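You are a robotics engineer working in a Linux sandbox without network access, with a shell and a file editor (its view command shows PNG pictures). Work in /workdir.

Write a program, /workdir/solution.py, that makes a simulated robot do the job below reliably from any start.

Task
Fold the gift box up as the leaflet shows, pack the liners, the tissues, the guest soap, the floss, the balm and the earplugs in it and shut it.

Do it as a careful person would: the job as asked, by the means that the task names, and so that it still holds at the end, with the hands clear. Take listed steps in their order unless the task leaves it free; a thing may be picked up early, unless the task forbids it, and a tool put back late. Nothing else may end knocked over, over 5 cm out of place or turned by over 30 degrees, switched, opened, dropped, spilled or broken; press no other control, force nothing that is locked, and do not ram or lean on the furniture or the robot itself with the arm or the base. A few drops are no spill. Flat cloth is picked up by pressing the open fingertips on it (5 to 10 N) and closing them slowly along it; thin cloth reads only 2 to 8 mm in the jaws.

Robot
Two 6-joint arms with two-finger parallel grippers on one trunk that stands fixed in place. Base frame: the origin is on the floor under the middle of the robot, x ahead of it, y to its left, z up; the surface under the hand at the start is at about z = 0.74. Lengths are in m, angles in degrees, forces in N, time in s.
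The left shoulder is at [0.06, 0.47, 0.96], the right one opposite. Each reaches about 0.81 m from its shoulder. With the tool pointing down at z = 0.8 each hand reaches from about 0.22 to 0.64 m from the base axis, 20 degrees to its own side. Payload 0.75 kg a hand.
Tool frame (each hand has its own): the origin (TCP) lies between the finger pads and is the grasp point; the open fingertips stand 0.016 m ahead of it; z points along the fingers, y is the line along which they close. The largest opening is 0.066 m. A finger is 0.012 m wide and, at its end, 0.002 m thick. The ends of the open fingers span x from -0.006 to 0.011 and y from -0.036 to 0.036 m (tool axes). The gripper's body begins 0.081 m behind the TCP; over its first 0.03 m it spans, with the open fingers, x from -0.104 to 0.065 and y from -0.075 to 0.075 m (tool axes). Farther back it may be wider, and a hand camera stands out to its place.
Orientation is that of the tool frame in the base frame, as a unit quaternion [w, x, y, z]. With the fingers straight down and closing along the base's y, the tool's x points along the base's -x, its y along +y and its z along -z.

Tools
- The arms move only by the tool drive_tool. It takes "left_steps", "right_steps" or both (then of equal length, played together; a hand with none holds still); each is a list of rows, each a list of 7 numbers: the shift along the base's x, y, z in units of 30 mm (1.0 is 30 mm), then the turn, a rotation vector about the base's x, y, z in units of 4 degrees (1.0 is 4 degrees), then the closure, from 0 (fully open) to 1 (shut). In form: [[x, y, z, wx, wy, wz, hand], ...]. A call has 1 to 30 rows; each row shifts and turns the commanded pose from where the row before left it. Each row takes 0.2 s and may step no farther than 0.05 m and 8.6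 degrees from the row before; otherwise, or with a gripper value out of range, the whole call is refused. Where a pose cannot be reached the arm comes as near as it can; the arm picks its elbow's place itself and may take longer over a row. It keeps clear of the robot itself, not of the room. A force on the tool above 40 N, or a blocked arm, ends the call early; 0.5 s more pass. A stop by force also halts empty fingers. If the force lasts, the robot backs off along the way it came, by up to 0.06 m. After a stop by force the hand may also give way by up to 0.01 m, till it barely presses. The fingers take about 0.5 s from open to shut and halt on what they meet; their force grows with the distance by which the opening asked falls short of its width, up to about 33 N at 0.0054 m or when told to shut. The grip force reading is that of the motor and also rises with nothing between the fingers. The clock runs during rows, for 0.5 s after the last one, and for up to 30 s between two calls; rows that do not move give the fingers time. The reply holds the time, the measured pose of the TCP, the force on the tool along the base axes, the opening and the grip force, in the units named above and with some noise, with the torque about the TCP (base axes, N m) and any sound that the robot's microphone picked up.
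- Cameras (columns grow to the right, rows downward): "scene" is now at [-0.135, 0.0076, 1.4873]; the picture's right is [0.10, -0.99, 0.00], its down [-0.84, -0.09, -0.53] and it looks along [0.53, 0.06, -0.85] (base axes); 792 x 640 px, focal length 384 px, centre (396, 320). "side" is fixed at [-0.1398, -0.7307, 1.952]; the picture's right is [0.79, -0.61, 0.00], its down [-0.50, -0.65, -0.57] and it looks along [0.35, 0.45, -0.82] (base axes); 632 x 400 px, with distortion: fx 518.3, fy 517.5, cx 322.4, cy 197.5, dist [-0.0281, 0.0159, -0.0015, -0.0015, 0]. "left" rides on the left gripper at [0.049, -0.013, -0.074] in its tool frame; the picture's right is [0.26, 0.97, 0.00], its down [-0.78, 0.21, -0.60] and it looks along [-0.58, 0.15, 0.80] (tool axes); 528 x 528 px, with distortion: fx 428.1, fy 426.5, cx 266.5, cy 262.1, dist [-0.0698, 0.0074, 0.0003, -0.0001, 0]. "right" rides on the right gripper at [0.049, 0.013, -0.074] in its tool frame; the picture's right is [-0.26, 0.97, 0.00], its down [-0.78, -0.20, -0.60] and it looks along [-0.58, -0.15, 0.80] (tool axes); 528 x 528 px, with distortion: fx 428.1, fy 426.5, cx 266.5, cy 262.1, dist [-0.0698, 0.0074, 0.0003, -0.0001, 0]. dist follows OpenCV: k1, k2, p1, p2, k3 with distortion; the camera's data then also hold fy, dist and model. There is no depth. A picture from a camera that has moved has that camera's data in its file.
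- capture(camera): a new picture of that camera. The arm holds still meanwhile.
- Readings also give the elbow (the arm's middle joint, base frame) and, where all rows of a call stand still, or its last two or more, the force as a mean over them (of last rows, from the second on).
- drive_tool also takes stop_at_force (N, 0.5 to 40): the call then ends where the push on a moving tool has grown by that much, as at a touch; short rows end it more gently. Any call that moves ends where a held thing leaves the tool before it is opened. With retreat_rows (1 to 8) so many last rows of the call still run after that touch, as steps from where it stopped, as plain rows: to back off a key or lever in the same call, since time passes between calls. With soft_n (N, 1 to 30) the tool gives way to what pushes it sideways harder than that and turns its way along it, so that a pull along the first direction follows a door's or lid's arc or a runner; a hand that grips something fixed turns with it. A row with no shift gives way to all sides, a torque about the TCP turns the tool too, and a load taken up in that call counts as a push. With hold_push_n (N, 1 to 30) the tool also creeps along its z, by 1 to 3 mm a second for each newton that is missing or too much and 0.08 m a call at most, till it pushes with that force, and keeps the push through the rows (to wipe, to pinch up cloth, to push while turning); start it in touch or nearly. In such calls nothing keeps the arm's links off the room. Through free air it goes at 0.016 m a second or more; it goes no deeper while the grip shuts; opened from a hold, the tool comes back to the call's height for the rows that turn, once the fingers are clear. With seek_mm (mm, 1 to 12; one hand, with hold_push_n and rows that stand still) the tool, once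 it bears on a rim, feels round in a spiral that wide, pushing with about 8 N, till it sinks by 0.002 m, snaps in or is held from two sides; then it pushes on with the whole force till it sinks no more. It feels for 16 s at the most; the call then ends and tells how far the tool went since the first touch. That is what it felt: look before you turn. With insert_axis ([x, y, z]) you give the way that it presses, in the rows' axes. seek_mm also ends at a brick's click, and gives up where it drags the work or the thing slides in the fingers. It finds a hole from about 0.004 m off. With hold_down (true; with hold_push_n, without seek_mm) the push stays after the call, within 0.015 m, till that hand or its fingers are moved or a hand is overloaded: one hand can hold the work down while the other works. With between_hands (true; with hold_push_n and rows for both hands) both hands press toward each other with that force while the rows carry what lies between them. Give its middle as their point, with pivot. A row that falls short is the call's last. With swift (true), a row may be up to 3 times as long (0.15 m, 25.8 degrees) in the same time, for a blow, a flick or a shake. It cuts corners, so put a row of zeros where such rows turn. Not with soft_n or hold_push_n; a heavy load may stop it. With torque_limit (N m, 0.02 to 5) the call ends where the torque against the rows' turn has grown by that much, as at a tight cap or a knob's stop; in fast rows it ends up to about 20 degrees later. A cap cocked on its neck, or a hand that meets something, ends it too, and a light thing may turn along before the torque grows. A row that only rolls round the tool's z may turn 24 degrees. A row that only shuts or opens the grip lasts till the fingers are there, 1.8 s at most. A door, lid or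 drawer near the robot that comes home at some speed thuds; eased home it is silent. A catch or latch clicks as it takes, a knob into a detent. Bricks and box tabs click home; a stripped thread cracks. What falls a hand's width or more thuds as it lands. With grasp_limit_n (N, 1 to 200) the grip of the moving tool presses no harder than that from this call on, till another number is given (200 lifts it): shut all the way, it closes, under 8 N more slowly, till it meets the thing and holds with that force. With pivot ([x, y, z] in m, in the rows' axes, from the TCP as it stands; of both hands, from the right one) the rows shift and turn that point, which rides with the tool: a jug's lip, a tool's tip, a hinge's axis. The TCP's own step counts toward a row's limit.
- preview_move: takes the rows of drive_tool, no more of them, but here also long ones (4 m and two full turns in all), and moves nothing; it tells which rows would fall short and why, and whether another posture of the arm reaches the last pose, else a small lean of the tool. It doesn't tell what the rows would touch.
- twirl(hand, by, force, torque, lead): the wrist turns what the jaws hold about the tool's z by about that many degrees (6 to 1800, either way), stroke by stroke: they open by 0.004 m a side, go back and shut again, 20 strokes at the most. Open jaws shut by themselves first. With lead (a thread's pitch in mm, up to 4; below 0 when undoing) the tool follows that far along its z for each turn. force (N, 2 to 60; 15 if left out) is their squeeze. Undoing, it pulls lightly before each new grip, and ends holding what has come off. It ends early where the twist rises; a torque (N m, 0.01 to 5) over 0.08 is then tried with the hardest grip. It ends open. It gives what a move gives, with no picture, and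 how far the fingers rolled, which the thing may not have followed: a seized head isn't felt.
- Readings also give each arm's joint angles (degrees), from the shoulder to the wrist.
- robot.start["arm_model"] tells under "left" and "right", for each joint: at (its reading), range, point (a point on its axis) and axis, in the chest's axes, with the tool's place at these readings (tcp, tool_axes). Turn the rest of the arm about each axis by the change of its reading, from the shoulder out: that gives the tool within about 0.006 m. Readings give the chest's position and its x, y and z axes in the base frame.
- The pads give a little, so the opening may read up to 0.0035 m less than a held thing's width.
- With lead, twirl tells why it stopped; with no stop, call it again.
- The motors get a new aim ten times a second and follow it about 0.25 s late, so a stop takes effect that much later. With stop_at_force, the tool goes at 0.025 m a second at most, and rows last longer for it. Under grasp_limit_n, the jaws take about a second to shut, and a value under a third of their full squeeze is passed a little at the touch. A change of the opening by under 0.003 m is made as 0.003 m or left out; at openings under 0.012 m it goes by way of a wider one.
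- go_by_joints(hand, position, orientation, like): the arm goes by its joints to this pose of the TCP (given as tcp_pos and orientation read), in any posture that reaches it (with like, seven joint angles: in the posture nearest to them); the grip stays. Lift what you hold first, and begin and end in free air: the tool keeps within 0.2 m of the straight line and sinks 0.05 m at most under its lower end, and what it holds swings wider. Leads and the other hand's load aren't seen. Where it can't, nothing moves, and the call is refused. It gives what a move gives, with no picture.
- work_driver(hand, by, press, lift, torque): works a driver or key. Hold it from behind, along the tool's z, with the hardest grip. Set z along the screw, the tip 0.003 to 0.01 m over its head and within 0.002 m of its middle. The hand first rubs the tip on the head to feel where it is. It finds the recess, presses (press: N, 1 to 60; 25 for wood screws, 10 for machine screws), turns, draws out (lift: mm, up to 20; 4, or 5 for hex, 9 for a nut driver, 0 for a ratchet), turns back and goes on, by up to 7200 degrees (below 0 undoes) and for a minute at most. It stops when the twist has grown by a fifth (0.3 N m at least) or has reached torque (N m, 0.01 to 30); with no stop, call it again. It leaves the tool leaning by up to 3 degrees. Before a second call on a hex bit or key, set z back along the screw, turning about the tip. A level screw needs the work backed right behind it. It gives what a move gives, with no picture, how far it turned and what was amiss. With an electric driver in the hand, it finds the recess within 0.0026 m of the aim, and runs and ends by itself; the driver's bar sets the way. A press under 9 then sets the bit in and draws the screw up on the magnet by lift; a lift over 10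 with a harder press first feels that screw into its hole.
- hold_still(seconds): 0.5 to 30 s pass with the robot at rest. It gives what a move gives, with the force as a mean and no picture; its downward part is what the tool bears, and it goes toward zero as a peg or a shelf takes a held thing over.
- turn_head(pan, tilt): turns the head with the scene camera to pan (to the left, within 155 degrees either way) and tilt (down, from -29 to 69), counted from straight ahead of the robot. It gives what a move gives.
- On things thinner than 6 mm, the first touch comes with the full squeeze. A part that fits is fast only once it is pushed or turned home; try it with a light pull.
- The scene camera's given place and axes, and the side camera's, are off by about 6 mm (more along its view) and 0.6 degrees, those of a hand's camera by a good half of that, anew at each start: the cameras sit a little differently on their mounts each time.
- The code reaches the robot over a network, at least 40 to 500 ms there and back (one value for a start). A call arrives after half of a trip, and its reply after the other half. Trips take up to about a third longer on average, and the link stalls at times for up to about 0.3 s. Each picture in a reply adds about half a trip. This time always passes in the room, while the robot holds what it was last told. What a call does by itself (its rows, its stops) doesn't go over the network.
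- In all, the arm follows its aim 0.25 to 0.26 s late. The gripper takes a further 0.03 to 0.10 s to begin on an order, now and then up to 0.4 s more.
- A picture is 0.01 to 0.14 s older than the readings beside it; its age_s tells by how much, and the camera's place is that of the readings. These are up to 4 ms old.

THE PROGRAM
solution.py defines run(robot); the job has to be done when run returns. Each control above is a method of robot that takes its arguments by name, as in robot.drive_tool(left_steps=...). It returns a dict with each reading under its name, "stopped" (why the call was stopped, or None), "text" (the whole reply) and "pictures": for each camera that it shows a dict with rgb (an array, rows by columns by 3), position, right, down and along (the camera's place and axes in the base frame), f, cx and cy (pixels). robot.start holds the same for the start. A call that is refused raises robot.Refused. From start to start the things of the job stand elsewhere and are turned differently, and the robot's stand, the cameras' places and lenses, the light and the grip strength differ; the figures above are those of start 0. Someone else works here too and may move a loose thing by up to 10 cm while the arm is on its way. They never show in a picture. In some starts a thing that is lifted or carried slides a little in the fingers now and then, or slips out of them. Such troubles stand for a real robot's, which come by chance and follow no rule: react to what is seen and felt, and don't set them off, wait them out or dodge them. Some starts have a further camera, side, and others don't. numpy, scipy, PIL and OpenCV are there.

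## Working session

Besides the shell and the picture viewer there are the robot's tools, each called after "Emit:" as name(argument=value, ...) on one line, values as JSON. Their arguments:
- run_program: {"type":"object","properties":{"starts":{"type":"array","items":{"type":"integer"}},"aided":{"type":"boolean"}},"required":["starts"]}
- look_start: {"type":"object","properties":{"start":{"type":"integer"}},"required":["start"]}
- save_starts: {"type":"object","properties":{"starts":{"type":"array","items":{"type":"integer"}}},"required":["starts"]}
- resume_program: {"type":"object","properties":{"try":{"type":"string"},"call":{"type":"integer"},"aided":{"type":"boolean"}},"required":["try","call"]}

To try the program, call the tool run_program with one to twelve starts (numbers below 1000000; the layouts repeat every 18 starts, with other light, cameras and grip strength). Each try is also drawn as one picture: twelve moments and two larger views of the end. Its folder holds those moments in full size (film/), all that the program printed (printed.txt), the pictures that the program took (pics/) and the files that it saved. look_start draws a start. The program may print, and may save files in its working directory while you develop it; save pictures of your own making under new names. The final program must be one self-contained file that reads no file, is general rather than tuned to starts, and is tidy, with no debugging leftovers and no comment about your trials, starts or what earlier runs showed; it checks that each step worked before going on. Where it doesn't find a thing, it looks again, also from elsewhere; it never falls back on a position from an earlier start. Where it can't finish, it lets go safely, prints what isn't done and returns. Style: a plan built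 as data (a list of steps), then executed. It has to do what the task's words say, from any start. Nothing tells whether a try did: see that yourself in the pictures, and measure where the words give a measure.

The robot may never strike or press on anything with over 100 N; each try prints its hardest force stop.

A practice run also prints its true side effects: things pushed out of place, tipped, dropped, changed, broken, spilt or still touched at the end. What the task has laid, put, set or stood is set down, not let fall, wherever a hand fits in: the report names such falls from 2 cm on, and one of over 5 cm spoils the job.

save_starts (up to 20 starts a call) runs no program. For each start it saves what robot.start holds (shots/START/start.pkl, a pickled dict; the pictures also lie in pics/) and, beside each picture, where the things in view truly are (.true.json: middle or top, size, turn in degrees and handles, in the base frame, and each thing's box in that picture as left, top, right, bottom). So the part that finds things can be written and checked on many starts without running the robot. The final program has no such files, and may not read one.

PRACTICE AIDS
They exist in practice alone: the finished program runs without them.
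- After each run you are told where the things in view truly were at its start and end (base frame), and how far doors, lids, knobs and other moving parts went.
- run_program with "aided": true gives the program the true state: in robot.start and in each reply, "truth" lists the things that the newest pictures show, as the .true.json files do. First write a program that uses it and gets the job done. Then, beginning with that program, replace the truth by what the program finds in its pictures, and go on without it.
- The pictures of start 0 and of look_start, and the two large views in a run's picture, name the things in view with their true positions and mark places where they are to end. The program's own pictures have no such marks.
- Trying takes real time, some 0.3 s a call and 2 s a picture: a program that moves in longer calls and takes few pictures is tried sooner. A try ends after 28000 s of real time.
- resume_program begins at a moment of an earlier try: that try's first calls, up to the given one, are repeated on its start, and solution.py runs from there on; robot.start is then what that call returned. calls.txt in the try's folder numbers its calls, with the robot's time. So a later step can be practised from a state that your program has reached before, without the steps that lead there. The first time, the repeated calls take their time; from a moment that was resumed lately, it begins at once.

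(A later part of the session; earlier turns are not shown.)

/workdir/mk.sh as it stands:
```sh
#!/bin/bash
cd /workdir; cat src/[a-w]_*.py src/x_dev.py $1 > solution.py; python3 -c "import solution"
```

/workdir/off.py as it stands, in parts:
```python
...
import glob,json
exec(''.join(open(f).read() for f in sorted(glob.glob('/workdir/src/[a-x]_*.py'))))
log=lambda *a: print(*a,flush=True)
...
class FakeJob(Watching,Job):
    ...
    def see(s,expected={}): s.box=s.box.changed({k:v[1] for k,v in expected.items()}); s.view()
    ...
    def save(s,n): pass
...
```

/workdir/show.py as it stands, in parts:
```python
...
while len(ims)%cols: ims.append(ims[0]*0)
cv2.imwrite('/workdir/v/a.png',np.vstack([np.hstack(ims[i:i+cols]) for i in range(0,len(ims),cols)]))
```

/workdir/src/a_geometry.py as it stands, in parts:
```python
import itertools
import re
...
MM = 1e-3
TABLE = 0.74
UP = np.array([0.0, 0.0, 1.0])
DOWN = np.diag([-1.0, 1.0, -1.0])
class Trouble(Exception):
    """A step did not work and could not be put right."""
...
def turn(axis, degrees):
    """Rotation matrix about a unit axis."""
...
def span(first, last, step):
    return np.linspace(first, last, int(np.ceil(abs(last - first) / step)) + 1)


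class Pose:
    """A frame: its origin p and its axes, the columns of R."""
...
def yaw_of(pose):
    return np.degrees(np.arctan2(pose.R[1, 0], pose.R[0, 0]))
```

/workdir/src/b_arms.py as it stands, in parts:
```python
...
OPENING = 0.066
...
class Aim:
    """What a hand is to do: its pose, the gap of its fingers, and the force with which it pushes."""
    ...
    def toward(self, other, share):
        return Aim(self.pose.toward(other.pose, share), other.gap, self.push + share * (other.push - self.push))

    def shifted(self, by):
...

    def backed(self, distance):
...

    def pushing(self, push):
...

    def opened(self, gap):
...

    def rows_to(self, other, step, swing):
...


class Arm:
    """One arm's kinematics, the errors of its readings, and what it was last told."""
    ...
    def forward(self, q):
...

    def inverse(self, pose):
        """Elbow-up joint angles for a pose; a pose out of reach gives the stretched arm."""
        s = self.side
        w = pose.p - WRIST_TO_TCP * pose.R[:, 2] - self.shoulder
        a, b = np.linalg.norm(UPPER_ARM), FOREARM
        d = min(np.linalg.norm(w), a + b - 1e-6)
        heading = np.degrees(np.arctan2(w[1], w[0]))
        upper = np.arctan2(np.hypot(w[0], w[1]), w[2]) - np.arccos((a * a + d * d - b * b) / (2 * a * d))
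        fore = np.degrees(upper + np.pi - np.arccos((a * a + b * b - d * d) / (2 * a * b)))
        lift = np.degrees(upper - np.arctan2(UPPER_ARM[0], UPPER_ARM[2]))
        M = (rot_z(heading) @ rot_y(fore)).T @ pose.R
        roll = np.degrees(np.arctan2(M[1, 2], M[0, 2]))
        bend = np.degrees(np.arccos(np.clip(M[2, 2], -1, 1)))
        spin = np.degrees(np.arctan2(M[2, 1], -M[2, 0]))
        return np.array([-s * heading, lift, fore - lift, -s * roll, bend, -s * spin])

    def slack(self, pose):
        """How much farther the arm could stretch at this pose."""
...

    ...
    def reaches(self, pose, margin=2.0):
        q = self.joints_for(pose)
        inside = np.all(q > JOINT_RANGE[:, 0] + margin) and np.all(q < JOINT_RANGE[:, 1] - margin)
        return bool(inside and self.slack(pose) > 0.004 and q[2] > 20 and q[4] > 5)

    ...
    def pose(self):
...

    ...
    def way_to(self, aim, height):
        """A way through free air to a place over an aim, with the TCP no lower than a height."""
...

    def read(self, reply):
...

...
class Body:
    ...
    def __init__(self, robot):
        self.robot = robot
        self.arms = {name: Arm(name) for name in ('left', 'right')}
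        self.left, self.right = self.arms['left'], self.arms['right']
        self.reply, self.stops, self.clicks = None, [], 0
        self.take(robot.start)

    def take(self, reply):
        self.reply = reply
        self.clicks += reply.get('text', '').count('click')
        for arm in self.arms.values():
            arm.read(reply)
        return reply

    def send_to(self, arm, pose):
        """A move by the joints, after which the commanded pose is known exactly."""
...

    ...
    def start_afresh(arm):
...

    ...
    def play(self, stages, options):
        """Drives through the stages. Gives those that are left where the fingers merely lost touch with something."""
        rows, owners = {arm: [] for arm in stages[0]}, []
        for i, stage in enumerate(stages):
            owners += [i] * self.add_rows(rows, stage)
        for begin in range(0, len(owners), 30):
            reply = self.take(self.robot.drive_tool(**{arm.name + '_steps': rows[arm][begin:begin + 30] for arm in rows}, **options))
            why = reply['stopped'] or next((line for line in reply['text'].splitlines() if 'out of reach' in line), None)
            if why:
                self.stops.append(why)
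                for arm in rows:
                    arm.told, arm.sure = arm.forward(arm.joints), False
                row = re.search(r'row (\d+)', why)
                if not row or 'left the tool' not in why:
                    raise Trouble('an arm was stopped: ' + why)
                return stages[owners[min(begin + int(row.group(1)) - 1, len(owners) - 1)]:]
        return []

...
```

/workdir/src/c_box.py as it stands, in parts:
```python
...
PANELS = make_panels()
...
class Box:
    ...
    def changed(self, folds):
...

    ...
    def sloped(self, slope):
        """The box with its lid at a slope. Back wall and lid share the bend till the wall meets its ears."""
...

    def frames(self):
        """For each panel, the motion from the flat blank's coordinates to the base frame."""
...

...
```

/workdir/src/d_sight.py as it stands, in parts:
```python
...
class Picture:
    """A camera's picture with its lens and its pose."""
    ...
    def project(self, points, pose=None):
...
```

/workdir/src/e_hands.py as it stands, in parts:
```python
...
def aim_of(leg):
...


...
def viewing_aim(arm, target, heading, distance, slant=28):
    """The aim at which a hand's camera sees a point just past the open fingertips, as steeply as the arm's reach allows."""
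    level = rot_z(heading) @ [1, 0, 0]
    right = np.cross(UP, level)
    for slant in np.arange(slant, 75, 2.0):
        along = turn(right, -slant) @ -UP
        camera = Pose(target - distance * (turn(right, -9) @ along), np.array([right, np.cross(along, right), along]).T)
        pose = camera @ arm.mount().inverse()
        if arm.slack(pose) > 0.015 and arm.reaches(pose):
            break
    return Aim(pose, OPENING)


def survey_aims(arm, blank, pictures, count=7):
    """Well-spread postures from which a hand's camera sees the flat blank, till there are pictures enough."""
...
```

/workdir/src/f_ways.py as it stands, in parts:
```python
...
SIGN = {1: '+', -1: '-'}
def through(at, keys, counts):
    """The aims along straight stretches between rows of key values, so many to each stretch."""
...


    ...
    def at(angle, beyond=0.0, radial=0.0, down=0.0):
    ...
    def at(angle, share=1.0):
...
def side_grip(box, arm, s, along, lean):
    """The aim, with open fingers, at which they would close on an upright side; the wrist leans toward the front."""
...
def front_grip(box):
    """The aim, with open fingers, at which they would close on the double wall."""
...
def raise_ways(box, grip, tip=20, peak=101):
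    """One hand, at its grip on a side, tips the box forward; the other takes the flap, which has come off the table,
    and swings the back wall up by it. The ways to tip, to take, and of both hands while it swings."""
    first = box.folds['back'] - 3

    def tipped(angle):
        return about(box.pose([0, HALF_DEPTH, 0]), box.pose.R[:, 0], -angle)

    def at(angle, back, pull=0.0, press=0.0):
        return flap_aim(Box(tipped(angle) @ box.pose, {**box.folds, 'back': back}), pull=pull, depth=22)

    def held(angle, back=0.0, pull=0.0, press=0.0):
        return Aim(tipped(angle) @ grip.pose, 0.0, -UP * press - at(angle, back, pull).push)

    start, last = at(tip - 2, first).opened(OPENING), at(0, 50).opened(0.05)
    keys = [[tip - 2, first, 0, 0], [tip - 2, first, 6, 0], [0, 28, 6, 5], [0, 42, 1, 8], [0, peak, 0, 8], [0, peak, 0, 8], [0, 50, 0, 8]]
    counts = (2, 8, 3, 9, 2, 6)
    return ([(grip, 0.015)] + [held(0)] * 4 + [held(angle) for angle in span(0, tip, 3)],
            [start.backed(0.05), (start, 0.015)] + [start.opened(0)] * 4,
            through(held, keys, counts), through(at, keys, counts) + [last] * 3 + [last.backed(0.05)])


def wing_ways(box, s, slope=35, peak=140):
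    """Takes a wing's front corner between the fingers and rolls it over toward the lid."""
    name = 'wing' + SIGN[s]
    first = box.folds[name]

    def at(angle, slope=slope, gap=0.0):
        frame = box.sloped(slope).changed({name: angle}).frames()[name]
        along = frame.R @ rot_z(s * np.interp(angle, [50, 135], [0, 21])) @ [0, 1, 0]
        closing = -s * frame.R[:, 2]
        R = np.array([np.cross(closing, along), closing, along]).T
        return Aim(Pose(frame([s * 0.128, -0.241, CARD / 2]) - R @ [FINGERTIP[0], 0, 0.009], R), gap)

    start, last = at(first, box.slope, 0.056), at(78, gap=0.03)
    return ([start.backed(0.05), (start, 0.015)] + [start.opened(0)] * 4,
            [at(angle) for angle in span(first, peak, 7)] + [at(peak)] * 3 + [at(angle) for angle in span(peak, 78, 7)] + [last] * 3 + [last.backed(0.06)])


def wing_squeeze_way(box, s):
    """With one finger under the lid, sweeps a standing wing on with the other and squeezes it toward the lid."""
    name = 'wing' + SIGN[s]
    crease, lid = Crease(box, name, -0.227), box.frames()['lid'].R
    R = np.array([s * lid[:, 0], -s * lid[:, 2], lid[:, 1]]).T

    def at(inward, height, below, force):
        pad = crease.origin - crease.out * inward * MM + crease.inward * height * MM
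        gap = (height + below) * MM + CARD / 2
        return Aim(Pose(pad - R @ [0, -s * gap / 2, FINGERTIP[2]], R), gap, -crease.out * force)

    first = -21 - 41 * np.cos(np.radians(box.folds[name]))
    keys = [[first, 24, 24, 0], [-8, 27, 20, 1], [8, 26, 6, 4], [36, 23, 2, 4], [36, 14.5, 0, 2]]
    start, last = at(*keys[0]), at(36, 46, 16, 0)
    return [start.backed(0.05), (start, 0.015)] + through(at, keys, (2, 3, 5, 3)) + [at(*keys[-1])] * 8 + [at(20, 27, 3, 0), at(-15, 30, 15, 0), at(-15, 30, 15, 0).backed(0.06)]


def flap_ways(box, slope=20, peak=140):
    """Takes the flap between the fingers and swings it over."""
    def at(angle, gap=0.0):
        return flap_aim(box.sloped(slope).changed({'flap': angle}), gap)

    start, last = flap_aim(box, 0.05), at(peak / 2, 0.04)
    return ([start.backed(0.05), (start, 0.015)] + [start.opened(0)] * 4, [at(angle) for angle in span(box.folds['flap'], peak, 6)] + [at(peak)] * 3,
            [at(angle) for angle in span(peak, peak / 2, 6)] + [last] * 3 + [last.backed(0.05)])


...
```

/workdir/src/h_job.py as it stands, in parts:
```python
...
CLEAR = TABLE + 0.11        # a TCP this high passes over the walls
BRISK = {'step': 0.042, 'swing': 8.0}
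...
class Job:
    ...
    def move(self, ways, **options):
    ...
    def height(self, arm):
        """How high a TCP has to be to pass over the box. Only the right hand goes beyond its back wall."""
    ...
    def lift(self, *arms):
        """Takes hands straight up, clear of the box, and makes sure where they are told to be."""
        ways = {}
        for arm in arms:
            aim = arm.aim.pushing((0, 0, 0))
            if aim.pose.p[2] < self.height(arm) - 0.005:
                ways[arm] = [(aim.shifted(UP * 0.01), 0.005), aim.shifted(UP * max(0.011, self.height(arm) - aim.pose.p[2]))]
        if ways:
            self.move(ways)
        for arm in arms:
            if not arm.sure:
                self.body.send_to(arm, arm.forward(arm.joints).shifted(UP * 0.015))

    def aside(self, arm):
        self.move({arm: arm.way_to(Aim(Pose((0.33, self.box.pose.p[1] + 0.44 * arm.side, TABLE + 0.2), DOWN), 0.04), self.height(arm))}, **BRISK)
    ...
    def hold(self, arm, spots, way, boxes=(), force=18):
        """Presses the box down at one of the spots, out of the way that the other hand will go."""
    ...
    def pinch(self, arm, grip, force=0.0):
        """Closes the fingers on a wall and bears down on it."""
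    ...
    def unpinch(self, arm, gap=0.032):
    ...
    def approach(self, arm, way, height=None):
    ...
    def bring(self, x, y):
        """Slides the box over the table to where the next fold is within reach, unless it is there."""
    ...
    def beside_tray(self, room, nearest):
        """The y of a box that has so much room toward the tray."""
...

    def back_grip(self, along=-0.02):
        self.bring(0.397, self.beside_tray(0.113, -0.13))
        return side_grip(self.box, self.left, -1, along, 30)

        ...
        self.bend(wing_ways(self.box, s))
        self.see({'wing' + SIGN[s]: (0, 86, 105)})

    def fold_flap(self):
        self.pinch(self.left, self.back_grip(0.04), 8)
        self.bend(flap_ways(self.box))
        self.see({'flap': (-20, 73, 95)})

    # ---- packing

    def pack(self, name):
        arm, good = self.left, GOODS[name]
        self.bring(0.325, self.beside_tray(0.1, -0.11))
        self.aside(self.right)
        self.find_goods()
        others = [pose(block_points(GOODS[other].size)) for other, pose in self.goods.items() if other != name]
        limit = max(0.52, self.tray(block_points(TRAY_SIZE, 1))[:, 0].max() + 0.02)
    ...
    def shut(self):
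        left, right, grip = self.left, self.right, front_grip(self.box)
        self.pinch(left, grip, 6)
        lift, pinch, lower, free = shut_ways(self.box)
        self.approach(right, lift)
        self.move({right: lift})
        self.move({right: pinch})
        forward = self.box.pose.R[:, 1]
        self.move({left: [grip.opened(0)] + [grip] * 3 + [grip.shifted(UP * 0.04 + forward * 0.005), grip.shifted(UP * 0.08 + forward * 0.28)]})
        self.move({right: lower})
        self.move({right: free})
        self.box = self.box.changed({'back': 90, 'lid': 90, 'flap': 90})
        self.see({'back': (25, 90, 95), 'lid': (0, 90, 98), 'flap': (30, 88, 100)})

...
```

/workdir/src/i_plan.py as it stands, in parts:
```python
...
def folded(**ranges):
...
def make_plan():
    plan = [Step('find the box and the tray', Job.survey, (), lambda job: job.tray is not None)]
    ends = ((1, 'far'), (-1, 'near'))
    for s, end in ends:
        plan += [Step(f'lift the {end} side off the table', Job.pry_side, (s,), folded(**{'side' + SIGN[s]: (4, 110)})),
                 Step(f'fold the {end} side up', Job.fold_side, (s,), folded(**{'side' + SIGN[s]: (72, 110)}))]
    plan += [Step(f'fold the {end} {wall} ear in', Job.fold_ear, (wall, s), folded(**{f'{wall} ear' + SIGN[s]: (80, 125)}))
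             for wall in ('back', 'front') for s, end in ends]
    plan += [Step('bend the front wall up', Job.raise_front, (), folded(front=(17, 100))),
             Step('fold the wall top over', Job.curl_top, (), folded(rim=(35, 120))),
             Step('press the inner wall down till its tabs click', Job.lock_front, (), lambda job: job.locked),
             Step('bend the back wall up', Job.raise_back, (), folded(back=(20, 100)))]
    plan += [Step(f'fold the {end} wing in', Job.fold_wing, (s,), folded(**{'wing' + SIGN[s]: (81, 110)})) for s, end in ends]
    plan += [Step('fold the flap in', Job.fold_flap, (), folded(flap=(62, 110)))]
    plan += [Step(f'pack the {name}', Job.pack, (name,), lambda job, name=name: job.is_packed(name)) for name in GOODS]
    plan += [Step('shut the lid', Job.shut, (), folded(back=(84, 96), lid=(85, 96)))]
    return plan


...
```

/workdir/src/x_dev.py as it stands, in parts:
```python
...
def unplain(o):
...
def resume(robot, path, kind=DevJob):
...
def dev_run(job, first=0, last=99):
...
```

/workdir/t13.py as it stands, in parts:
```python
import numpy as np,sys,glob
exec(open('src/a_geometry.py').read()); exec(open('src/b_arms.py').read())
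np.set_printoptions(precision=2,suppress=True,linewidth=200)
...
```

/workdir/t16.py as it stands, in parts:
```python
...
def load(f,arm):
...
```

Emit:
resume_program(try="092_start12", call=330, aided=true)

```text
start 12: the program ran to its end; ended at 930 s after 41 calls; force stops 0; side effects: none; picture: runs/094_start12/film.png
truly, at the start (base frame, m): gift box middle [0.392, -0.092, 0.741], turned 175.0 degrees; liners middle [0.408, 0.285, 0.757], turned -23.0 degrees; gift box inside top [0.392, -0.093, 0.743], turned 175.0 degrees; tissues middle [0.45, 0.183, 0.757], turned -19.0 degrees; guest soap middle [0.377, 0.213, 0.754], turned -27.0 degrees; floss middle [0.552, 0.224, 0.752], turned -118.0 degrees; balm middle [0.48, 0.255, 0.753], turned -103.0 degrees; earplugs middle [0.521, 0.153, 0.756], turned -21.0 degrees; gift box front wall middle [0.401, 0.01, 0.741], turned to -0.0 degrees (shut 90.0, open 0.0); gift box right side middle [0.266, -0.08, 0.741], turned to 0.0 degrees (shut 90.0, open 0.0); gift box wall top middle [0.404, 0.038, 0.741], turned to -0.0 degrees (shut 90.0, open 0.0); gift box right front ear middle [0.276, 0.022, 0.741], turned to -0.0 degrees (shut 90.0, open 0.0); gift box inner wall middle [0.407, 0.066, 0.741], turned to -0.0 degrees (shut 90.0, open 0.0); gift box back wall middle [0.383, -0.193, 0.741], turned to -0.0 degrees (shut 90.0, open 0.0); gift box right back ear middle [0.257, -0.181, 0.741], turned to 0.0 degrees (shut 90.0, open 0.0); gift box left side middle [0.518, -0.103, 0.741], turned to 0.0 degrees (shut 90.0, open 0.0)
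truly, at the end (base frame, m): gift box middle [0.393, -0.121, 0.741], turned 171.0 degrees; liners middle [0.408, 0.285, 0.757], turned -23.0 degrees; tissues middle [0.45, 0.183, 0.757], turned -19.0 degrees; guest soap middle [0.377, 0.213, 0.754], turned -27.0 degrees; floss middle [0.552, 0.224, 0.752], turned -118.0 degrees; balm middle [0.48, 0.255, 0.753], turned -103.0 degrees; earplugs middle [0.521, 0.153, 0.756], turned -21.0 degrees; gift box inner wall middle [0.404, -0.052, 0.768], turned to 98.3 degrees (shut 90.0, open 0.0); gift box front wall middle [0.405, -0.045, 0.767], turned to 89.5 degrees (shut 90.0, open 0.0); gift box wall top middle [0.405, -0.048, 0.792], turned to 80.8 degrees (shut 90.0, open 0.0); gift box back wall middle [0.378, -0.218, 0.753], turned to 27.8 degrees (shut 90.0, open 0.0); gift box left side middle [0.494, -0.137, 0.767], turned to 88.7 degrees (shut 90.0, open 0.0); gift box left back ear middle [0.455, -0.205, 0.767], turned to 88.7 degrees (shut 90.0, open 0.0); gift box right back ear middle [0.31, -0.182, 0.766], turned to 90.1 degrees (shut 90.0, open 0.0); gift box right side middle [0.293, -0.105, 0.767], turned to 90.8 degrees (shut 90.0, open 0.0); gift box right front ear middle [0.334, -0.037, 0.766], turned to 89.6 degrees (shut 90.0, open 0.0)
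truly, parts that move: gift box front wall turns from 90 (shut) to 0 (open) degrees: -0 at the start, -0 to 89.5 on the way, 89.5 at the end; gift box right side turns from 90 (shut) to 0 (open) degrees: 0 at the start, 0 to 90.9 on the way, 90.8 at the end; gift box wall top turns from 90 (shut) to 0 (open) degrees: -0 at the start, -0 to 80.8 on the way, 80.8 at the end; gift box right front ear turns from 90 (shut) to 0 (open) degrees: -0 at the start, -0 to 89.6 on the way, 89.6 at the end; gift box inner wall turns from 90 (shut) to 0 (open) degrees: -0 at the start, -0 to 98.3 on the way, 98.3 at the end; gift box back wall turns from 90 (shut) to 0 (open) degrees: -0 at the start, -0 to 28.5 on the way, 27.8 at the end; gift box right back ear turns from 90 (shut) to 0 (open) degrees: 0 at the start, 0 to 90.1 on the way, 90.1 at the end; gift box left side turns from 90 (shut) to 0 (open) degrees: 0 at the start, 0 to 88.7 on the way, 88.7 at the end
```

```bash
cd /workdir && ./l1
```

```text
094_start12
 held #336 l e[ 2 -2 2] F[ 6 -8 20] g60/60 r e[1 0 2] F[ 1 0 -6] g30/30 | [1 2] 0 side- 91 back 26 flap 1 
 taken #339 l e[ 2 -2 2] F[ 6 -9 22] g60/60 r e[-2 1 0] F[ 2 -4 4] g2/0 | [1 2] 0 side- 91 back 26 
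 rolled #343 l e[ 1 -2 2] F[ 2 -2 20] g60/60 r e[-1 3 0] F[ 0 0 -7] g30/30 | [0 2] 0 side- 91 back 27 wing- 70 
 at #346 l e[ 1 -2 2] F[ 1 -1 21] g60/60 r e[-1 0 -1] F[ 3 -2 2] g49/50 | [0 0] 0 wing- 70 side- 91 back 27 
 to7 #348 l e[ 2 -2 2] F[ 0 -2 20] g60/60 r e[0 1 1] F[-9 0 2] g34/34 | [0 0] 0 wing- 119 side- 91 lid 7 flap -2 back 26 
 to10 #350 l e[ 2 -2 2] F[ 2 -3 20] g60/60 r e[0 0 2] F[-8 -2 3] g29/29 | [1 0] 0 wing- 136 lid 7 flap -1 side- 91 back 26 
 #351 drive_tool: stopped in row 2 (right hand): the held thing left the tool; the commanded pose is now the measured one
 to12 #353 l e[ 2 -2 2] F[-3 7 1] g60/60 r e[2 0 2] F[-6 0 1] g26/27 | [1 1] 1 wing- 146 lid 7 flap -1 side- 91 back 27 
 #354 drive_tool: stopped in row 4 (right hand): the held thing left the tool; the commanded pose is now the measured one
 to23 #356 l e[ 2 -2 2] F[ 2 -3 0] g60/60 r e[4 0 4] F[-4 2 4] g14/16 | [ 1 -1] 1 wing- 163 lid 7 flap -1 side- 91 back 28 
 off #358 l e[ 2 -2 2] F[ 2 -2 0] g60/60 r e[2 0 4] F[-2 1 -7] g47/46 | [ 2 -1] 2 side- 91 wing- 94 back 25 
 at #361 l e[ 2 -2 2] F[ 1 -1 -1] g60/60 r e[1 0 3] F[2 0 3] g50/50 | [0 0] 0 wing+ 85 side- 91 back 25 
 to7 #363 l e[ 2 -2 2] F[ 2 -2 0] g60/60 r e[0 1 4] F[ 9 -1 -5] g34/34 | [-4 5] -5 wing+ 89 back 27 side- 91 
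 to10 #365 l e[ 2 -2 3] F[-9 14 1] g60/60 r e[1 1 4] F[10 1 -7] g31/29 | [-7 9] -9 wing+ 88 back 28 side- 91 
 to12 #367 l e[ 2 -2 4] F[-8 12 2] g60/60 r e[0 1 5] F[10 -1 -6] g28/27 | [-9 12] -11 wing+ 87 back 28 side- 91 
 to23 #369 l e[ 2 -3 4] F[-1 1 0] g60/60 r e[2 0 3] F[-9 1 4] g16/16 | [-9 12] -12 wing+ 86 back 28 side- 91 
 off #371 l e[ 2 -3 4] F[-2 2 0] g60/60 r e[3 1 6] F[-1 1 -6] g46/46 | [-9 12] -12 back 28 side- 91 
```

```bash
cd /workdir && cat > t11.py <<'E'
exec(open('off.py').read().split("if __name__")[0])
j=FakeJob(2); arm=j.left; blank=j.box.pose; print(blank.p,yaw_of(blank))
own=[]
for aim in survey_aims(arm,blank,own):
    print('aim',aim.pose.p/MM,arm.inverse(aim.pose)); j.body.move({arm:arm.way_to(aim,TABLE)+[aim]*2}); own.append(1)
way=arm.way_to(Aim(Pose((0.33,0.42,1.02),DOWN),OPENING),CLEAR)
last=arm.aim
for a in way:
    n=last.rows_to(a,.03,6.5)
    for k in range(1,n+1):
        b=last.toward(a,k/n); print(b.pose.p/MM,arm.inverse(b.pose), round(arm.slack(b.pose),3))
    last=a
E
python3 t11.py; tail -5 runs/082_start2/calls.txt; ls runs/082_start2/pics | head -80 | tr '\n' ' '
```

```text
[ 0.4 -0.2  0.7] -32.99999999999999
aim [402.4  -4.  901.3] [48.  39.  65.1 21.3 60.8  1.1]
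aim [317.3 -70.7 935.2] [60.5 43.9 47.9 12.6 74.7 39. ]
aim [363.3 -46.4 855.2] [54.1 39.4 76.2 26.5 39.7 32.3]
aim [388.   -1.  917.9] [44.2 41.5 60.5 34.9 72.4 15.2]
aim [332.7 -84.7 910.1] [60.5 37.6 68.1 14.7 45.3 78.1]
aim [ 342.6 -107.9  883.4] [58.2 48.5 53.  23.1 55.1 41.2]
aim [322.8 -50.6 909.1] [58.8 32.  77.6 18.8 44.6 52.2]
[323.2 -22.9 915.6] [57.3 27.9 82.8 18.4 45.5 50.6] 0.114
[323.6   4.8 922.1] [55.6 23.9 87.4 18.  46.8 49.2] 0.129
[324.1  32.5 928.6] [53.9 20.2 91.5 17.3 48.3 47.7] 0.143
[324.5  60.2 935.2] [52.  16.6 95.3 16.6 50.  46.3] 0.156
[324.9  87.8 941.7] [50.  13.1 98.6 15.7 52.  44.7] 0.168
[325.3 115.5 948.2] [ 47.8   9.7 101.6  14.8  54.1  43.1] 0.179
[325.8 143.2 954.7] [ 45.5   6.5 104.3  13.8  56.5  41.3] 0.189
[326.2 170.9 961.3] [ 42.9   3.4 106.6  12.7  59.   39.4] 0.198
[326.6 198.6 967.8] [ 40.2   0.4 108.7  11.6  61.6  37.2] 0.206
[327.  226.2 974.3] [ 37.2  -2.4 110.4  10.4  64.3  34.9] 0.213
[327.5 253.9 980.8] [ 34.   -5.  111.8   9.2  67.   32.2] 0.219
[327.9 281.6 987.4] [ 30.6  -7.4 112.9   7.8  69.7  29.3] 0.223
[328.3 309.3 993.9] [ 27.   -9.6 113.8   6.4  72.4  26.1] 0.227
[ 328.7  337.  1000.4] [ 23.2 -11.5 114.3   4.9  74.9  22.6] 0.229
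[ 329.2  364.6 1006.9] [ 19.1 -13.1 114.5   3.4  77.3  18.8] 0.23
[ 329.6  392.3 1013.5] [ 14.9 -14.4 114.4   1.7  79.4  14.8] 0.229
[ 330.  420. 1020.] [ 10.5 -15.4 114.    0.   81.3  10.5] 0.228
98 215.3 s drive_tool
99 215.6 s capture
100 218.4 s drive_tool
101 218.8 s capture
102 224.1 s drive_tool
000_left.json 000_left.png 000_right.json 000_right.png 000_scene.json 000_scene.png 000_side.json 000_side.png 005_scene.json 005_scene.png 007_right.json 007_right.png 010_right.json 010_right.png 013_right.json 013_right.png 016_right.json 016_right.png 018_right.json 018_right.png 021_right.json 021_right.png 023_right.json 023_right.png 027_left.json 027_left.png 030_left.json 030_left.png 033_left.json 033_left.png 035_left.json 035_left.png 038_left.json 038_left.png 040_left.json 040_left.png 043_left.json 043_left.png 050_scene.json 050_scene.png 052_right.json 052_right.png 055_right.json 055_right.png 058_right.json 058_right.png 061_right.json 061_right.png 063_right.json 063_right.png 066_right.json 066_right.png 068_right.json 068_right.png 072_left.json 072_left.png 075_left.json 075_left.png 077_left.json 077_left.png 080_left.json 080_left.png 082_left.json 082_left.png 084_left.json 084_left.png 087_left.json 087_left.png 093_scene.json 093_scene.png 095_right.json 095_right.png 097_right.json 097_right.png 100_right.json 100_right.png 102_right.json 102_right.png 105_right.json 105_right.png 
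```

```bash
cd /workdir && cat runs/082_start2/pics/043_left.json | head -c 900; echo; cat > t11.py <<'E'
exec(open('off.py').read().split("if __name__")[0])
arm=Arm('left')
for f in sorted(glob.glob('runs/082_start2/pics/0[2-4]*_left.json')):
    d=json.load(open(f)); P=Pose(d['position'],Rotation.from_matrix(np.transpose([d['right'],d['down'],d['along']])).as_matrix())@arm.drawn_mount.inverse()
    print(f[-14:],P.p/MM,arm.inverse(P))
E
python3 t11.py; sed -n 18,36p runs/082_start2/calls.txt
```

```text
{"position": [0.3866, 0.007, 0.9838], "right": [0.891, -0.1732, 0.4197], "down": [-0.3474, -0.8553, 0.3844], "along": [0.2925, -0.4883, -0.8223], "f": 428.1, "cx": 266.5, "cy": 262.1, "fy": 426.5, "dist": [-0.0698, 0.0074, 0.0003, -0.0001, 0], "model": "radial", "age_s": 0.028}
/027_left.json [396.8   3.3 901.2] [47.8 37.1 68.6 21.9 59.5  0.1]
/030_left.json [376.4 -22.  974.6] [42.3 50.8 39.  49.3 91.6 34.8]
/033_left.json [376.  -42.  913.5] [ 62.3  59.8  20.8 -12.   94.9 -25.9]
/035_left.json [401.  -35.9 891.6] [52.7 61.4 21.7 10.3 91.3  5.6]
/038_left.json [391.6 -14.6 927.2] [43.7 61.2 22.5 38.  99.4 18.4]
/040_left.json [405.6  13.4 938.7] [ 39.4  61.4  22.4  43.4 104.1   4.8]
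/043_left.json [414.2 -33.3 908.8] [ 63.2  61.9  21.  -26.6  91.1 -52. ]
18 36.5 s capture
19 39.7 s drive_tool
20 44.1 s drive_tool
21 44.5 s capture
22 48.0 s drive_tool
23 48.4 s capture
24 53.5 s drive_tool
25 53.9 s capture
26 57.4 s drive_tool
27 57.8 s capture
28 60.7 s drive_tool
29 61.0 s capture
30 63.4 s drive_tool
31 63.8 s capture
32 68.7 s drive_tool
33 69.0 s capture
34 74.8 s drive_tool
35 75.9 s go_by_joints
36 79.2 s go_by_joints
```

View /workdir/runs/082_start2/film.png

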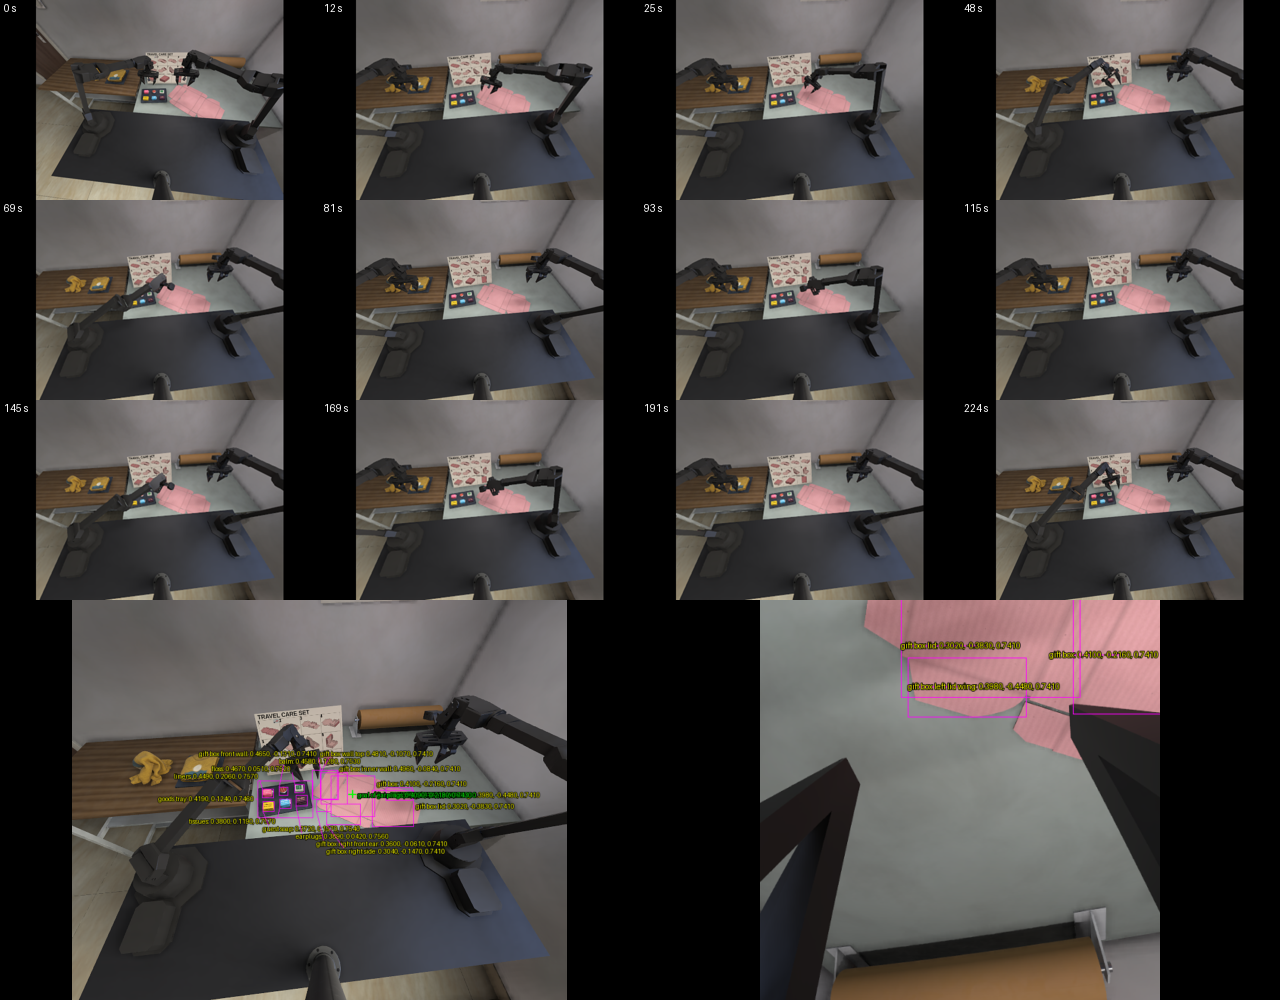

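```bash
cd /workdir && python3 - <<'E'
def sub(f,a,b,n=1):
    s=open(f).read(); assert s.count(a)>=1,(f,a); open(f,'w').write(s.replace(a,b) if n==0 else s.replace(a,b,n))
sub('src/b_arms.py','"""Elbow-up joint angles for a pose; a pose out of reach gives the stretched arm."""','"""Elbow-up joint angles for a pose; one out of reach gives the arm stretched as far as keeps its elbow up."""')
sub('src/b_arms.py',"a + b - 1e-6)","a + b - 0.004)")
sub('src/b_arms.py'," and q[2] > 20 and q[4] > 5)"," and q[4] > 5)")
sub('src/b_arms.py',"""                self.stops.append(why)
                for arm in rows:
                    arm.told, arm.sure = arm.forward(arm.joints), False
""","""                for arm in self.arms.values():
                    arm.told, arm.sure = arm.forward(arm.joints), False
""")
sub('src/b_arms.py',"""                return stages[owners[min(begin + int(row.group(1)) - 1, len(owners) - 1)]:]""","""                left = stages[owners[min(begin + int(row.group(1)) - 1, len(owners) - 1)]:]
                return [{**{arm: arm.aim for arm in self.arms.values()}, **stage} for stage in left]""")
sub('src/b_arms.py',"self.reply, self.stops, self.clicks = None, [], 0","self.reply, self.clicks = None, 0")
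sub('src/f_ways.py',"[36, 23, 2, 4], [36, 14.5, 0, 2]]","[34, 23, 2, 4], [34, 16.5, 0, 2]]")
sub('src/f_ways.py',"""    start, last = at(*keys[0]), at(36, 46, 16, 0)
    return [start.backed(0.05), (start, 0.015)] + through(at, keys, (2, 3, 5, 3)) + [at(*keys[-1])] * 8 + [at(20, 27, 3, 0), at(-15, 30, 15, 0), at(-15, 30, 15, 0).backed(0.06)]
""","""    start, last = at(*keys[0]), at(-15, 30, 15, 0)
    return [start.backed(0.05), (start, 0.015)], through(at, keys, (2, 3, 5, 3)) + [at(*keys[-1])] * 8 + [at(20, 27, 3, 0), last, last.backed(0.06)]
""")
sub('src/f_ways.py',"def wing_squeeze_way(box, s):","def wing_squeeze_ways(box, s):")
sub('src/f_ways.py',"def wing_ways(box, s, slope=35, peak=140):","def wing_ways(box, s, slope, peak=140):")
sub('src/f_ways.py',"""    return ([start.backed(0.05), (start, 0.015)] + [start.opened(0)] * 4, [at(angle) for angle in span(box.folds['flap'], peak, 6)] + [at(peak)] * 3,
            [at(angle) for angle in span(peak, peak / 2, 6)] + [last] * 3 + [last.backed(0.05)])""","""    return ([start.backed(0.05), (start, 0.015)] + [start.opened(0)] * 4,
            [at(angle) for angle in span(box.folds['flap'], peak, 6)] + [at(peak)] * 6
            + [at(angle) for angle in span(peak, peak / 2, 6)] + [last] * 3 + [last.backed(0.05)])""")
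sub('src/f_ways.py',"[0, 42, 1, 8], [0, peak, 0, 8], [0, peak, 0, 8], [0, 50, 0, 8]]","[0, 42, 2, 8], [0, peak, 2, 8], [0, peak, 2, 8], [0, 50, 0, 8]]")
s=open('src/h_job.py').read()
a=s.index('    def back_grip'); b=s.index('    # ---- packing')
s=s[:a]+'''    def bring_for_lid(self):
        self.bring(0.397, self.beside_tray(0.113, -0.13))

    def raise_back(self):
        self.bring_for_lid()
        left, right = self.left, self.right
        tip, take, held, swing = raise_ways(self.box, side_grip(self.box, left, -1, -0.02, 30))
        self.move({left: left.way_to(aim_of(tip[0]), CLEAR) + tip, right: right.way_to(take[0], CLEAR)}, grasp_limit_n=200)
        self.take_card(take)
        self.move({left: held, right: swing})
        self.move({left: [left.aim.pushing(-UP * 8 - self.box.pose.R[:, 0] * 4)] * 2})
        self.unpinch(left)
        self.see({'back': (0, 30, 55), 'lid': (-5, 10, 30)})

    def take_card(self, way):
        self.move({self.right: way}, grasp_limit_n=200)
        if self.right.gap < 0.8 * MM:
            raise Trouble('the card is not between the fingers')

    def fold_wing(self, s):
        self.bring_for_lid()
        name, slope = 'wing' + SIGN[s], np.clip(self.box.slope, 29, 36)
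        standing = self.box.folds[name] > 58
        take, roll = ([], []) if standing else wing_ways(self.box, s, slope)
        enter, squeeze = wing_squeeze_ways(self.box if standing else self.box.sloped(slope).changed({name: 68}), s)
        self.hold(self.left, [(0, -20, 60), (0, 10, 60)], take + roll + enter + squeeze, force=20)
        if not standing:
            self.approach(self.right, take)
            self.take_card(take)
            self.move({self.right: roll})
        self.move({self.right: self.right.way_to(enter[0], self.height(self.right) if standing else TABLE) + enter}, **BRISK)
        self.move({self.right: squeeze})
        self.see({name: (0, 91, 110), 'back': (5, 26, 45), 'lid': (-5, 8, 25)})

    def fold_flap(self):
        self.bring_for_lid()
        take, swing = flap_ways(self.box)
        self.hold(self.left, [(0, 20, 60), (0, 45, 60)], take + swing, force=20)
        self.approach(self.right, take)
        self.take_card(take)
        self.move({self.right: swing})
        self.see({'flap': (-20, 70, 95), 'back': (0, 18, 40), 'lid': (-5, 6, 25)})

'''+s[b:]
s=s.replace('''        self.move({right: pinch})
''','''        self.move({right: pinch})
''')
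s=s.replace('''        self.move({right: lower})
        self.move({right: free})
''','''        for way in (lower[:6], lower[6:9], lower[9:14], lower[14:]):
            self.move({right: way})
            if np.linalg.norm(right.pose.p - right.aim.pose.p) > 0.014:
                raise Trouble('the lid catches on the walls')
        self.move({right: free})
''')
s=s.replace('''            if not arm.sure:
                self.body.send_to(arm, arm.forward(arm.joints).shifted(UP * 0.015))
''','''            if not arm.sure:
                with contextlib.suppress(self.robot.Refused):
                    self.body.send_to(arm, arm.forward(arm.joints).shifted(UP * 0.015))
''')
open('src/h_job.py','w').write(s)
sub('src/a_geometry.py',"import itertools","import contextlib\nimport itertools")
sub('src/i_plan.py',"folded(back=(20, 100)))]","lambda job: job.box.slope > 22)]")
sub('src/i_plan.py',"SIGN[s]: (81, 110)","SIGN[s]: (86.5, 115)")
sub('src/e_hands.py','''    for slant in np.arange(slant, 75, 2.0):
        along = turn(right, -slant) @ -UP
        camera = Pose(target - distance * (turn(right, -9) @ along)''','''    for farther, slant in itertools.product((1.0, 1.3, 1.6), np.arange(slant, 64, 2.0)):
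        along = turn(right, -slant) @ -UP
        camera = Pose(target - farther * distance * (turn(right, -9) @ along)''')
E
cat > exp.py <<'E'
def run(robot):
    j = resume(robot, '094_start12/a'); j.left.sure = j.right.sure = False
    for a in (j.left, j.right): a.told = a.forward(a.joints); j.body.start_afresh(a)
    j.see({'wing-': (0, 94, 100), 'wing+': (0, 85, 100), 'back': (0, 28, 50), 'lid': (0, 7, 20)})
    j.box = j.box.changed({'wing+': 85})
    dev_run(j, 13, 16)
    j.bring(0.325, j.beside_tray(0.1, -0.11)); j.save('a')
    dev_run(j, 22, 23)
E
./mk.sh exp.py; python3 off.py 12 12 2>&1 | tail -32
```

```text
######## layout 12
== 12 bend the back wall up ok 267 rows 0.4s
== 13 fold the far wing in ok 230 rows 0.4s
== 14 fold the near wing in ok 185 rows 0.4s
   CLOSE hands/deck [ 10 155  88] at [23  0  0] of 48 in fold_flap
== 15 fold the flap in ok 130 rows 0.3s
== 16 pack the liners ok 227 rows 0.4s
== 17 pack the tissues ok 108 rows 0.3s
== 18 pack the guest soap ok 107 rows 0.3s
== 19 pack the floss ok 121 rows 0.3s
== 20 pack the balm ok 109 rows 0.6s
== 21 pack the earplugs ok 108 rows 0.3s
== 22 shut the lid ok 156 rows 0.2s
rows 3781 calls 254 time 984.8000000000001
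```

```bash
cd /workdir && python3 - <<'E'
def sub(f,a,b,n=1):
    s=open(f).read(); assert s.count(a)>=1,(f,a); open(f,'w').write(s.replace(a,b) if n==0 else s.replace(a,b,n))
sub('src/h_job.py',"        self.hold(self.left, [(0, 20, 60), (0, 45, 60)], take + swing, force=20)\n","        self.pinch(self.left, front_grip(self.box), 10)\n")
sub('src/h_job.py',"        self.move({self.right: swing})\n        self.see({'flap'","        self.move({self.right: swing})\n        self.unpinch(self.left)\n        self.see({'flap'")
E
./mk.sh exp.py; python3 off.py 12 12 2>&1 | sed -n 4,7p
```

```text
== 14 fold the near wing in ok 185 rows 0.4s
   CLOSE hands/deck [  3 120  90] at [23  0 24] of 48 in fold_flap
== 15 fold the flap in ok 139 rows 0.2s
== 16 pack the liners ok 227 rows 0.4s
```

Emit:
resume_program(try="094_start12", call=371, aided=true)

```text
start 12: the program ran to its end; ended at 1129 s after 73 calls; force stops 0; side effects: none; picture: runs/095_start12/film.png
truly, at the start (base frame, m): gift box middle [0.392, -0.092, 0.741], turned 175.0 degrees; liners middle [0.408, 0.285, 0.757], turned -23.0 degrees; gift box inside top [0.392, -0.093, 0.743], turned 175.0 degrees; tissues middle [0.45, 0.183, 0.757], turned -19.0 degrees; guest soap middle [0.377, 0.213, 0.754], turned -27.0 degrees; floss middle [0.552, 0.224, 0.752], turned -118.0 degrees; balm middle [0.48, 0.255, 0.753], turned -103.0 degrees; earplugs middle [0.521, 0.153, 0.756], turned -21.0 degrees; gift box front wall middle [0.401, 0.01, 0.741], turned to -0.0 degrees (shut 90.0, open 0.0); gift box right side middle [0.266, -0.08, 0.741], turned to 0.0 degrees (shut 90.0, open 0.0); gift box wall top middle [0.404, 0.038, 0.741], turned to -0.0 degrees (shut 90.0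, open 0.0); gift box right front ear middle [0.276, 0.022, 0.741], turned to -0.0 degrees (shut 90.0, open 0.0); gift box inner wall middle [0.407, 0.066, 0.741], turned to -0.0 degrees (shut 90.0, open 0.0); gift box back wall middle [0.383, -0.193, 0.741], turned to -0.0 degrees (shut 90.0, open 0.0); gift box right back ear middle [0.257, -0.181, 0.741], turned to 0.0 degrees (shut 90.0, open 0.0); gift box left side middle [0.518, -0.103, 0.741], turned to 0.0 degrees (shut 90.0, open 0.0)
truly, at the end (base frame, m): gift box middle [0.321, -0.095, 0.741], turned -179.0 degrees; liners middle [0.408, 0.285, 0.757], turned -23.0 degrees; tissues middle [0.45, 0.183, 0.757], turned -19.0 degrees; guest soap middle [0.377, 0.213, 0.754], turned -27.0 degrees; floss middle [0.552, 0.224, 0.752], turned -118.0 degrees; balm middle [0.48, 0.255, 0.753], turned -103.0 degrees; earplugs middle [0.521, 0.153, 0.756], turned -21.0 degrees; gift box wall top middle [0.32, -0.021, 0.792], turned to 82.8 degrees (shut 90.0, open 0.0); gift box left back ear middle [0.396, -0.167, 0.767], turned to 89.4 degrees (shut 90.0, open 0.0); gift box lid flap middle [0.32, -0.03, 0.773], turned to 87.9 degrees (shut 90.0, open 0.0); gift box front wall middle [0.32, -0.018, 0.767], turned to 89.5 degrees (shut 90.0, open 0.0); gift box inner wall middle [0.32, -0.025, 0.768], turned to 96.3 degrees (shut 90.0, open 0.0); gift box back wall middle [0.323, -0.173, 0.767], turned to 87.4 degrees (shut 90.0, open 0.0); gift box lid middle [0.322, -0.102, 0.793], turned to 91.7 degrees (shut 90.0, open 0.0); gift box right lid wing middle [0.226, -0.1, 0.774], turned to 93.9 degrees (shut 90.0, open 0.0); gift box left lid wing middle [0.419, -0.097, 0.774], turned to 88.2 degrees (shut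 90.0, open 0.0)
truly, parts that move: gift box front wall turns from 90 (shut) to 0 (open) degrees: -0 at the start, -0 to 90 on the way, 89.5 at the end; gift box right side turns from 90 (shut) to 0 (open) degrees: 0 at the start, 0 to 90.9 on the way, 90.7 at the end; gift box wall top turns from 90 (shut) to 0 (open) degrees: -0 at the start, -0 to 82.8 on the way, 82.8 at the end; gift box right front ear turns from 90 (shut) to 0 (open) degrees: -0 at the start, -0 to 89.6 on the way, 89.6 at the end; gift box inner wall turns from 90 (shut) to 0 (open) degrees: -0 at the start, -0 to 99.3 on the way, 96.3 at the end; gift box back wall turns from 90 (shut) to 0 (open) degrees: -0 at the start, -0 to 87.4 on the way, 87.4 at the end; gift box right back ear turns from 90 (shut) to 0 (open) degrees: 0 at the start, 0 to 90.1 on the way, 89.9 at the end; gift box left side turns from 90 (shut) to 0 (open) degrees: 0 at the start, 0 to 89 on the way, 89 at the end
```

```bash
cd /workdir && ./l1
```

```text
095_start12
 see #380 t945 [ 393.9 -121.6] -9.2 back 28 wing+ 86 lid 7 STALE ['wing-']
== 13 fold the far wing in (#380)
 see #392 t975 [ 396.3 -129.2] 0.1 
 see #404 t1016 [ 394.2 -126.2] -0.1 wing+ 88 lid 7 STALE ['back']
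== 14 fold the near wing in (#404)
== 15 fold the flap in (#404)
 see #416 t1053 [ 394.8 -129.7] -0.0 flap 73 lid 10 STALE ['back']
END #416
 see #428 t1084 [ 322.8 -109.9] 0.5 
== 22 shut the lid (#428)
 see #444 t1128 [322.1 -95.5] 0.7 lid 92 flap 88 back 87 
END #444
```

```bash
cd /workdir && python3 - <<'E'
def sub(f,a,b,n=1):
    s=open(f).read(); assert s.count(a)>=1,(f,a); open(f,'w').write(s.replace(a,b) if n==0 else s.replace(a,b,n))
sub('src/h_job.py',"        self.pinch(self.left, front_grip(self.box), 10)\n","        self.hold(self.left, [(0, 30, 60), (-55, 25, 30), (55, 25, 30)], take + swing, force=15)\n")
sub('src/h_job.py',"        self.move({self.right: swing})\n        self.unpinch(self.left)\n        self.see({'flap'","        self.move({self.right: swing})\n        self.see({'flap'")
sub('src/f_ways.py',"[34, 16.5, 0, 2]]","[34, 15.5, 0, 2]]")
E
python3 off.py 12 14 2>&1 | sed -n 2,4p; ls runs/*/see_*.pkl runs/*/saved 2>/dev/null | cut -d/ -f2 | uniq -c; du -sh runs; df -h /workdir | tail -1
```

```text
== 14 fold the near wing in ok 185 rows 0.5s
   CLOSE hands/deck [10 39 90] at [24  0 24] of 48 in fold_flap
== 15 fold the flap in ok 139 rows 0.5s
     24 080_start0
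     19 080_start12
     12 080_start5
     16 080_start9
      3 081_start0
      3 081_start5
      2 081_start9
     24 082_start0
     22 082_start12
     25 082_start9
      1 083_start12
      2 084_start12
      1 085_start12
      1 086_start12
     26 087_start12
      2 088_start12
      5 090_start12
      3 093_start12
      6 095_start12
1.9G	runs
/dev/vda        252G  3.4G   78G   5% /
```

```bash
cd /workdir && cat > pv.py <<'E'
# perception test helpers
import glob,json
exec(''.join(open(f).read() for f in sorted(glob.glob('/workdir/src/[a-x]_*.py'))))
log=lambda *a: print(*a,flush=True)
ARMS={n:Arm(n) for n in('left','right')}
def load(path):
    D=pickle.load(open(path,'rb')); pics=[]
    for q in D['pics']:
        P=unplain(q['pose']); rgb=cv2.imdecode(np.frombuffer(q['png'],np.uint8),1)
        p=Picture(dict(rgb=rgb,f=q['focal'][0],fy=q['focal'][1],cx=q['centre'][0],cy=q['centre'][1],dist=q['dist'],position=P.p,right=P.R[:,0],down=P.R[:,1],along=P.R[:,2]))
        p.arm=ARMS.get(q['arm']); pics.append(p)
    D=unplain({k:v for k,v in D.items() if k!='pics'}); D['pics']=pics; D['path']=path
    return D
def crop(p,centre,size,out=420,lines=(),dots=(),text=''):
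    c=p.project(centre); half=size/2*p.focal[0]/np.linalg.norm(centre-p.pose.p); k=out/(2*half)
    M=np.array([[k,0,out/2-k*c[0]],[0,k,out/2-k*c[1]]]); im=cv2.warpAffine(p.rgb.astype(np.uint8)[...,::-1],M,(out,out),flags=cv2.INTER_CUBIC).copy()
    T=lambda px: np.round((px*k+M[:,2])*16).astype(np.int32)
    for pts,col in lines: cv2.polylines(im,[T(p.project(pts))],True,col,1,cv2.LINE_AA,4)
    for px,col in dots:
        for q in T(px): cv2.circle(im,tuple(map(int,q)),16,col,-1,cv2.LINE_AA,4)
    cv2.putText(im,text,(3,14),0,.45,(0,255,255),1); return im
def wire(box,col=(0,255,0)): return [(f(PANELS[n][3]),col) for n,f in box.frames().items()]
def sheet(ims,cols):
    while len(ims)%cols: ims.append(ims[0]*0)
    cv2.imwrite('/workdir/v/a.png',np.vstack([np.hstack(ims[i:i+cols]) for i in range(0,len(ims),cols)]))
E
cat > t12.py <<'E'
exec(open('pv.py').read())
ims=[]
for f in sys.argv[1:]:
    D=load('runs/'+f+'.pkl'); b=D['true']
    ims+=[crop(p,b.pose([0,-.03,.02]),.46,500,text=f) for p in D['pics']]
sheet(ims,3)
E
ls runs/082_start0/see* runs/087_start12/see* | sed 's/.*see_//; s/.pkl//' | tr '\n' ' '; python3 t12.py 082_start0/see_067 082_start0/see_185 082_start0/see_238
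```

```text
036 045 054 067 076 088 099 108 120 129 141 150 163 172 185 199 215 229 238 247 256 271 286 301 266 278 292 308 323 336 348 352 354 364 368 370 380 384 386 396 400 402 412 416 418 428 432 434 444 457 
```

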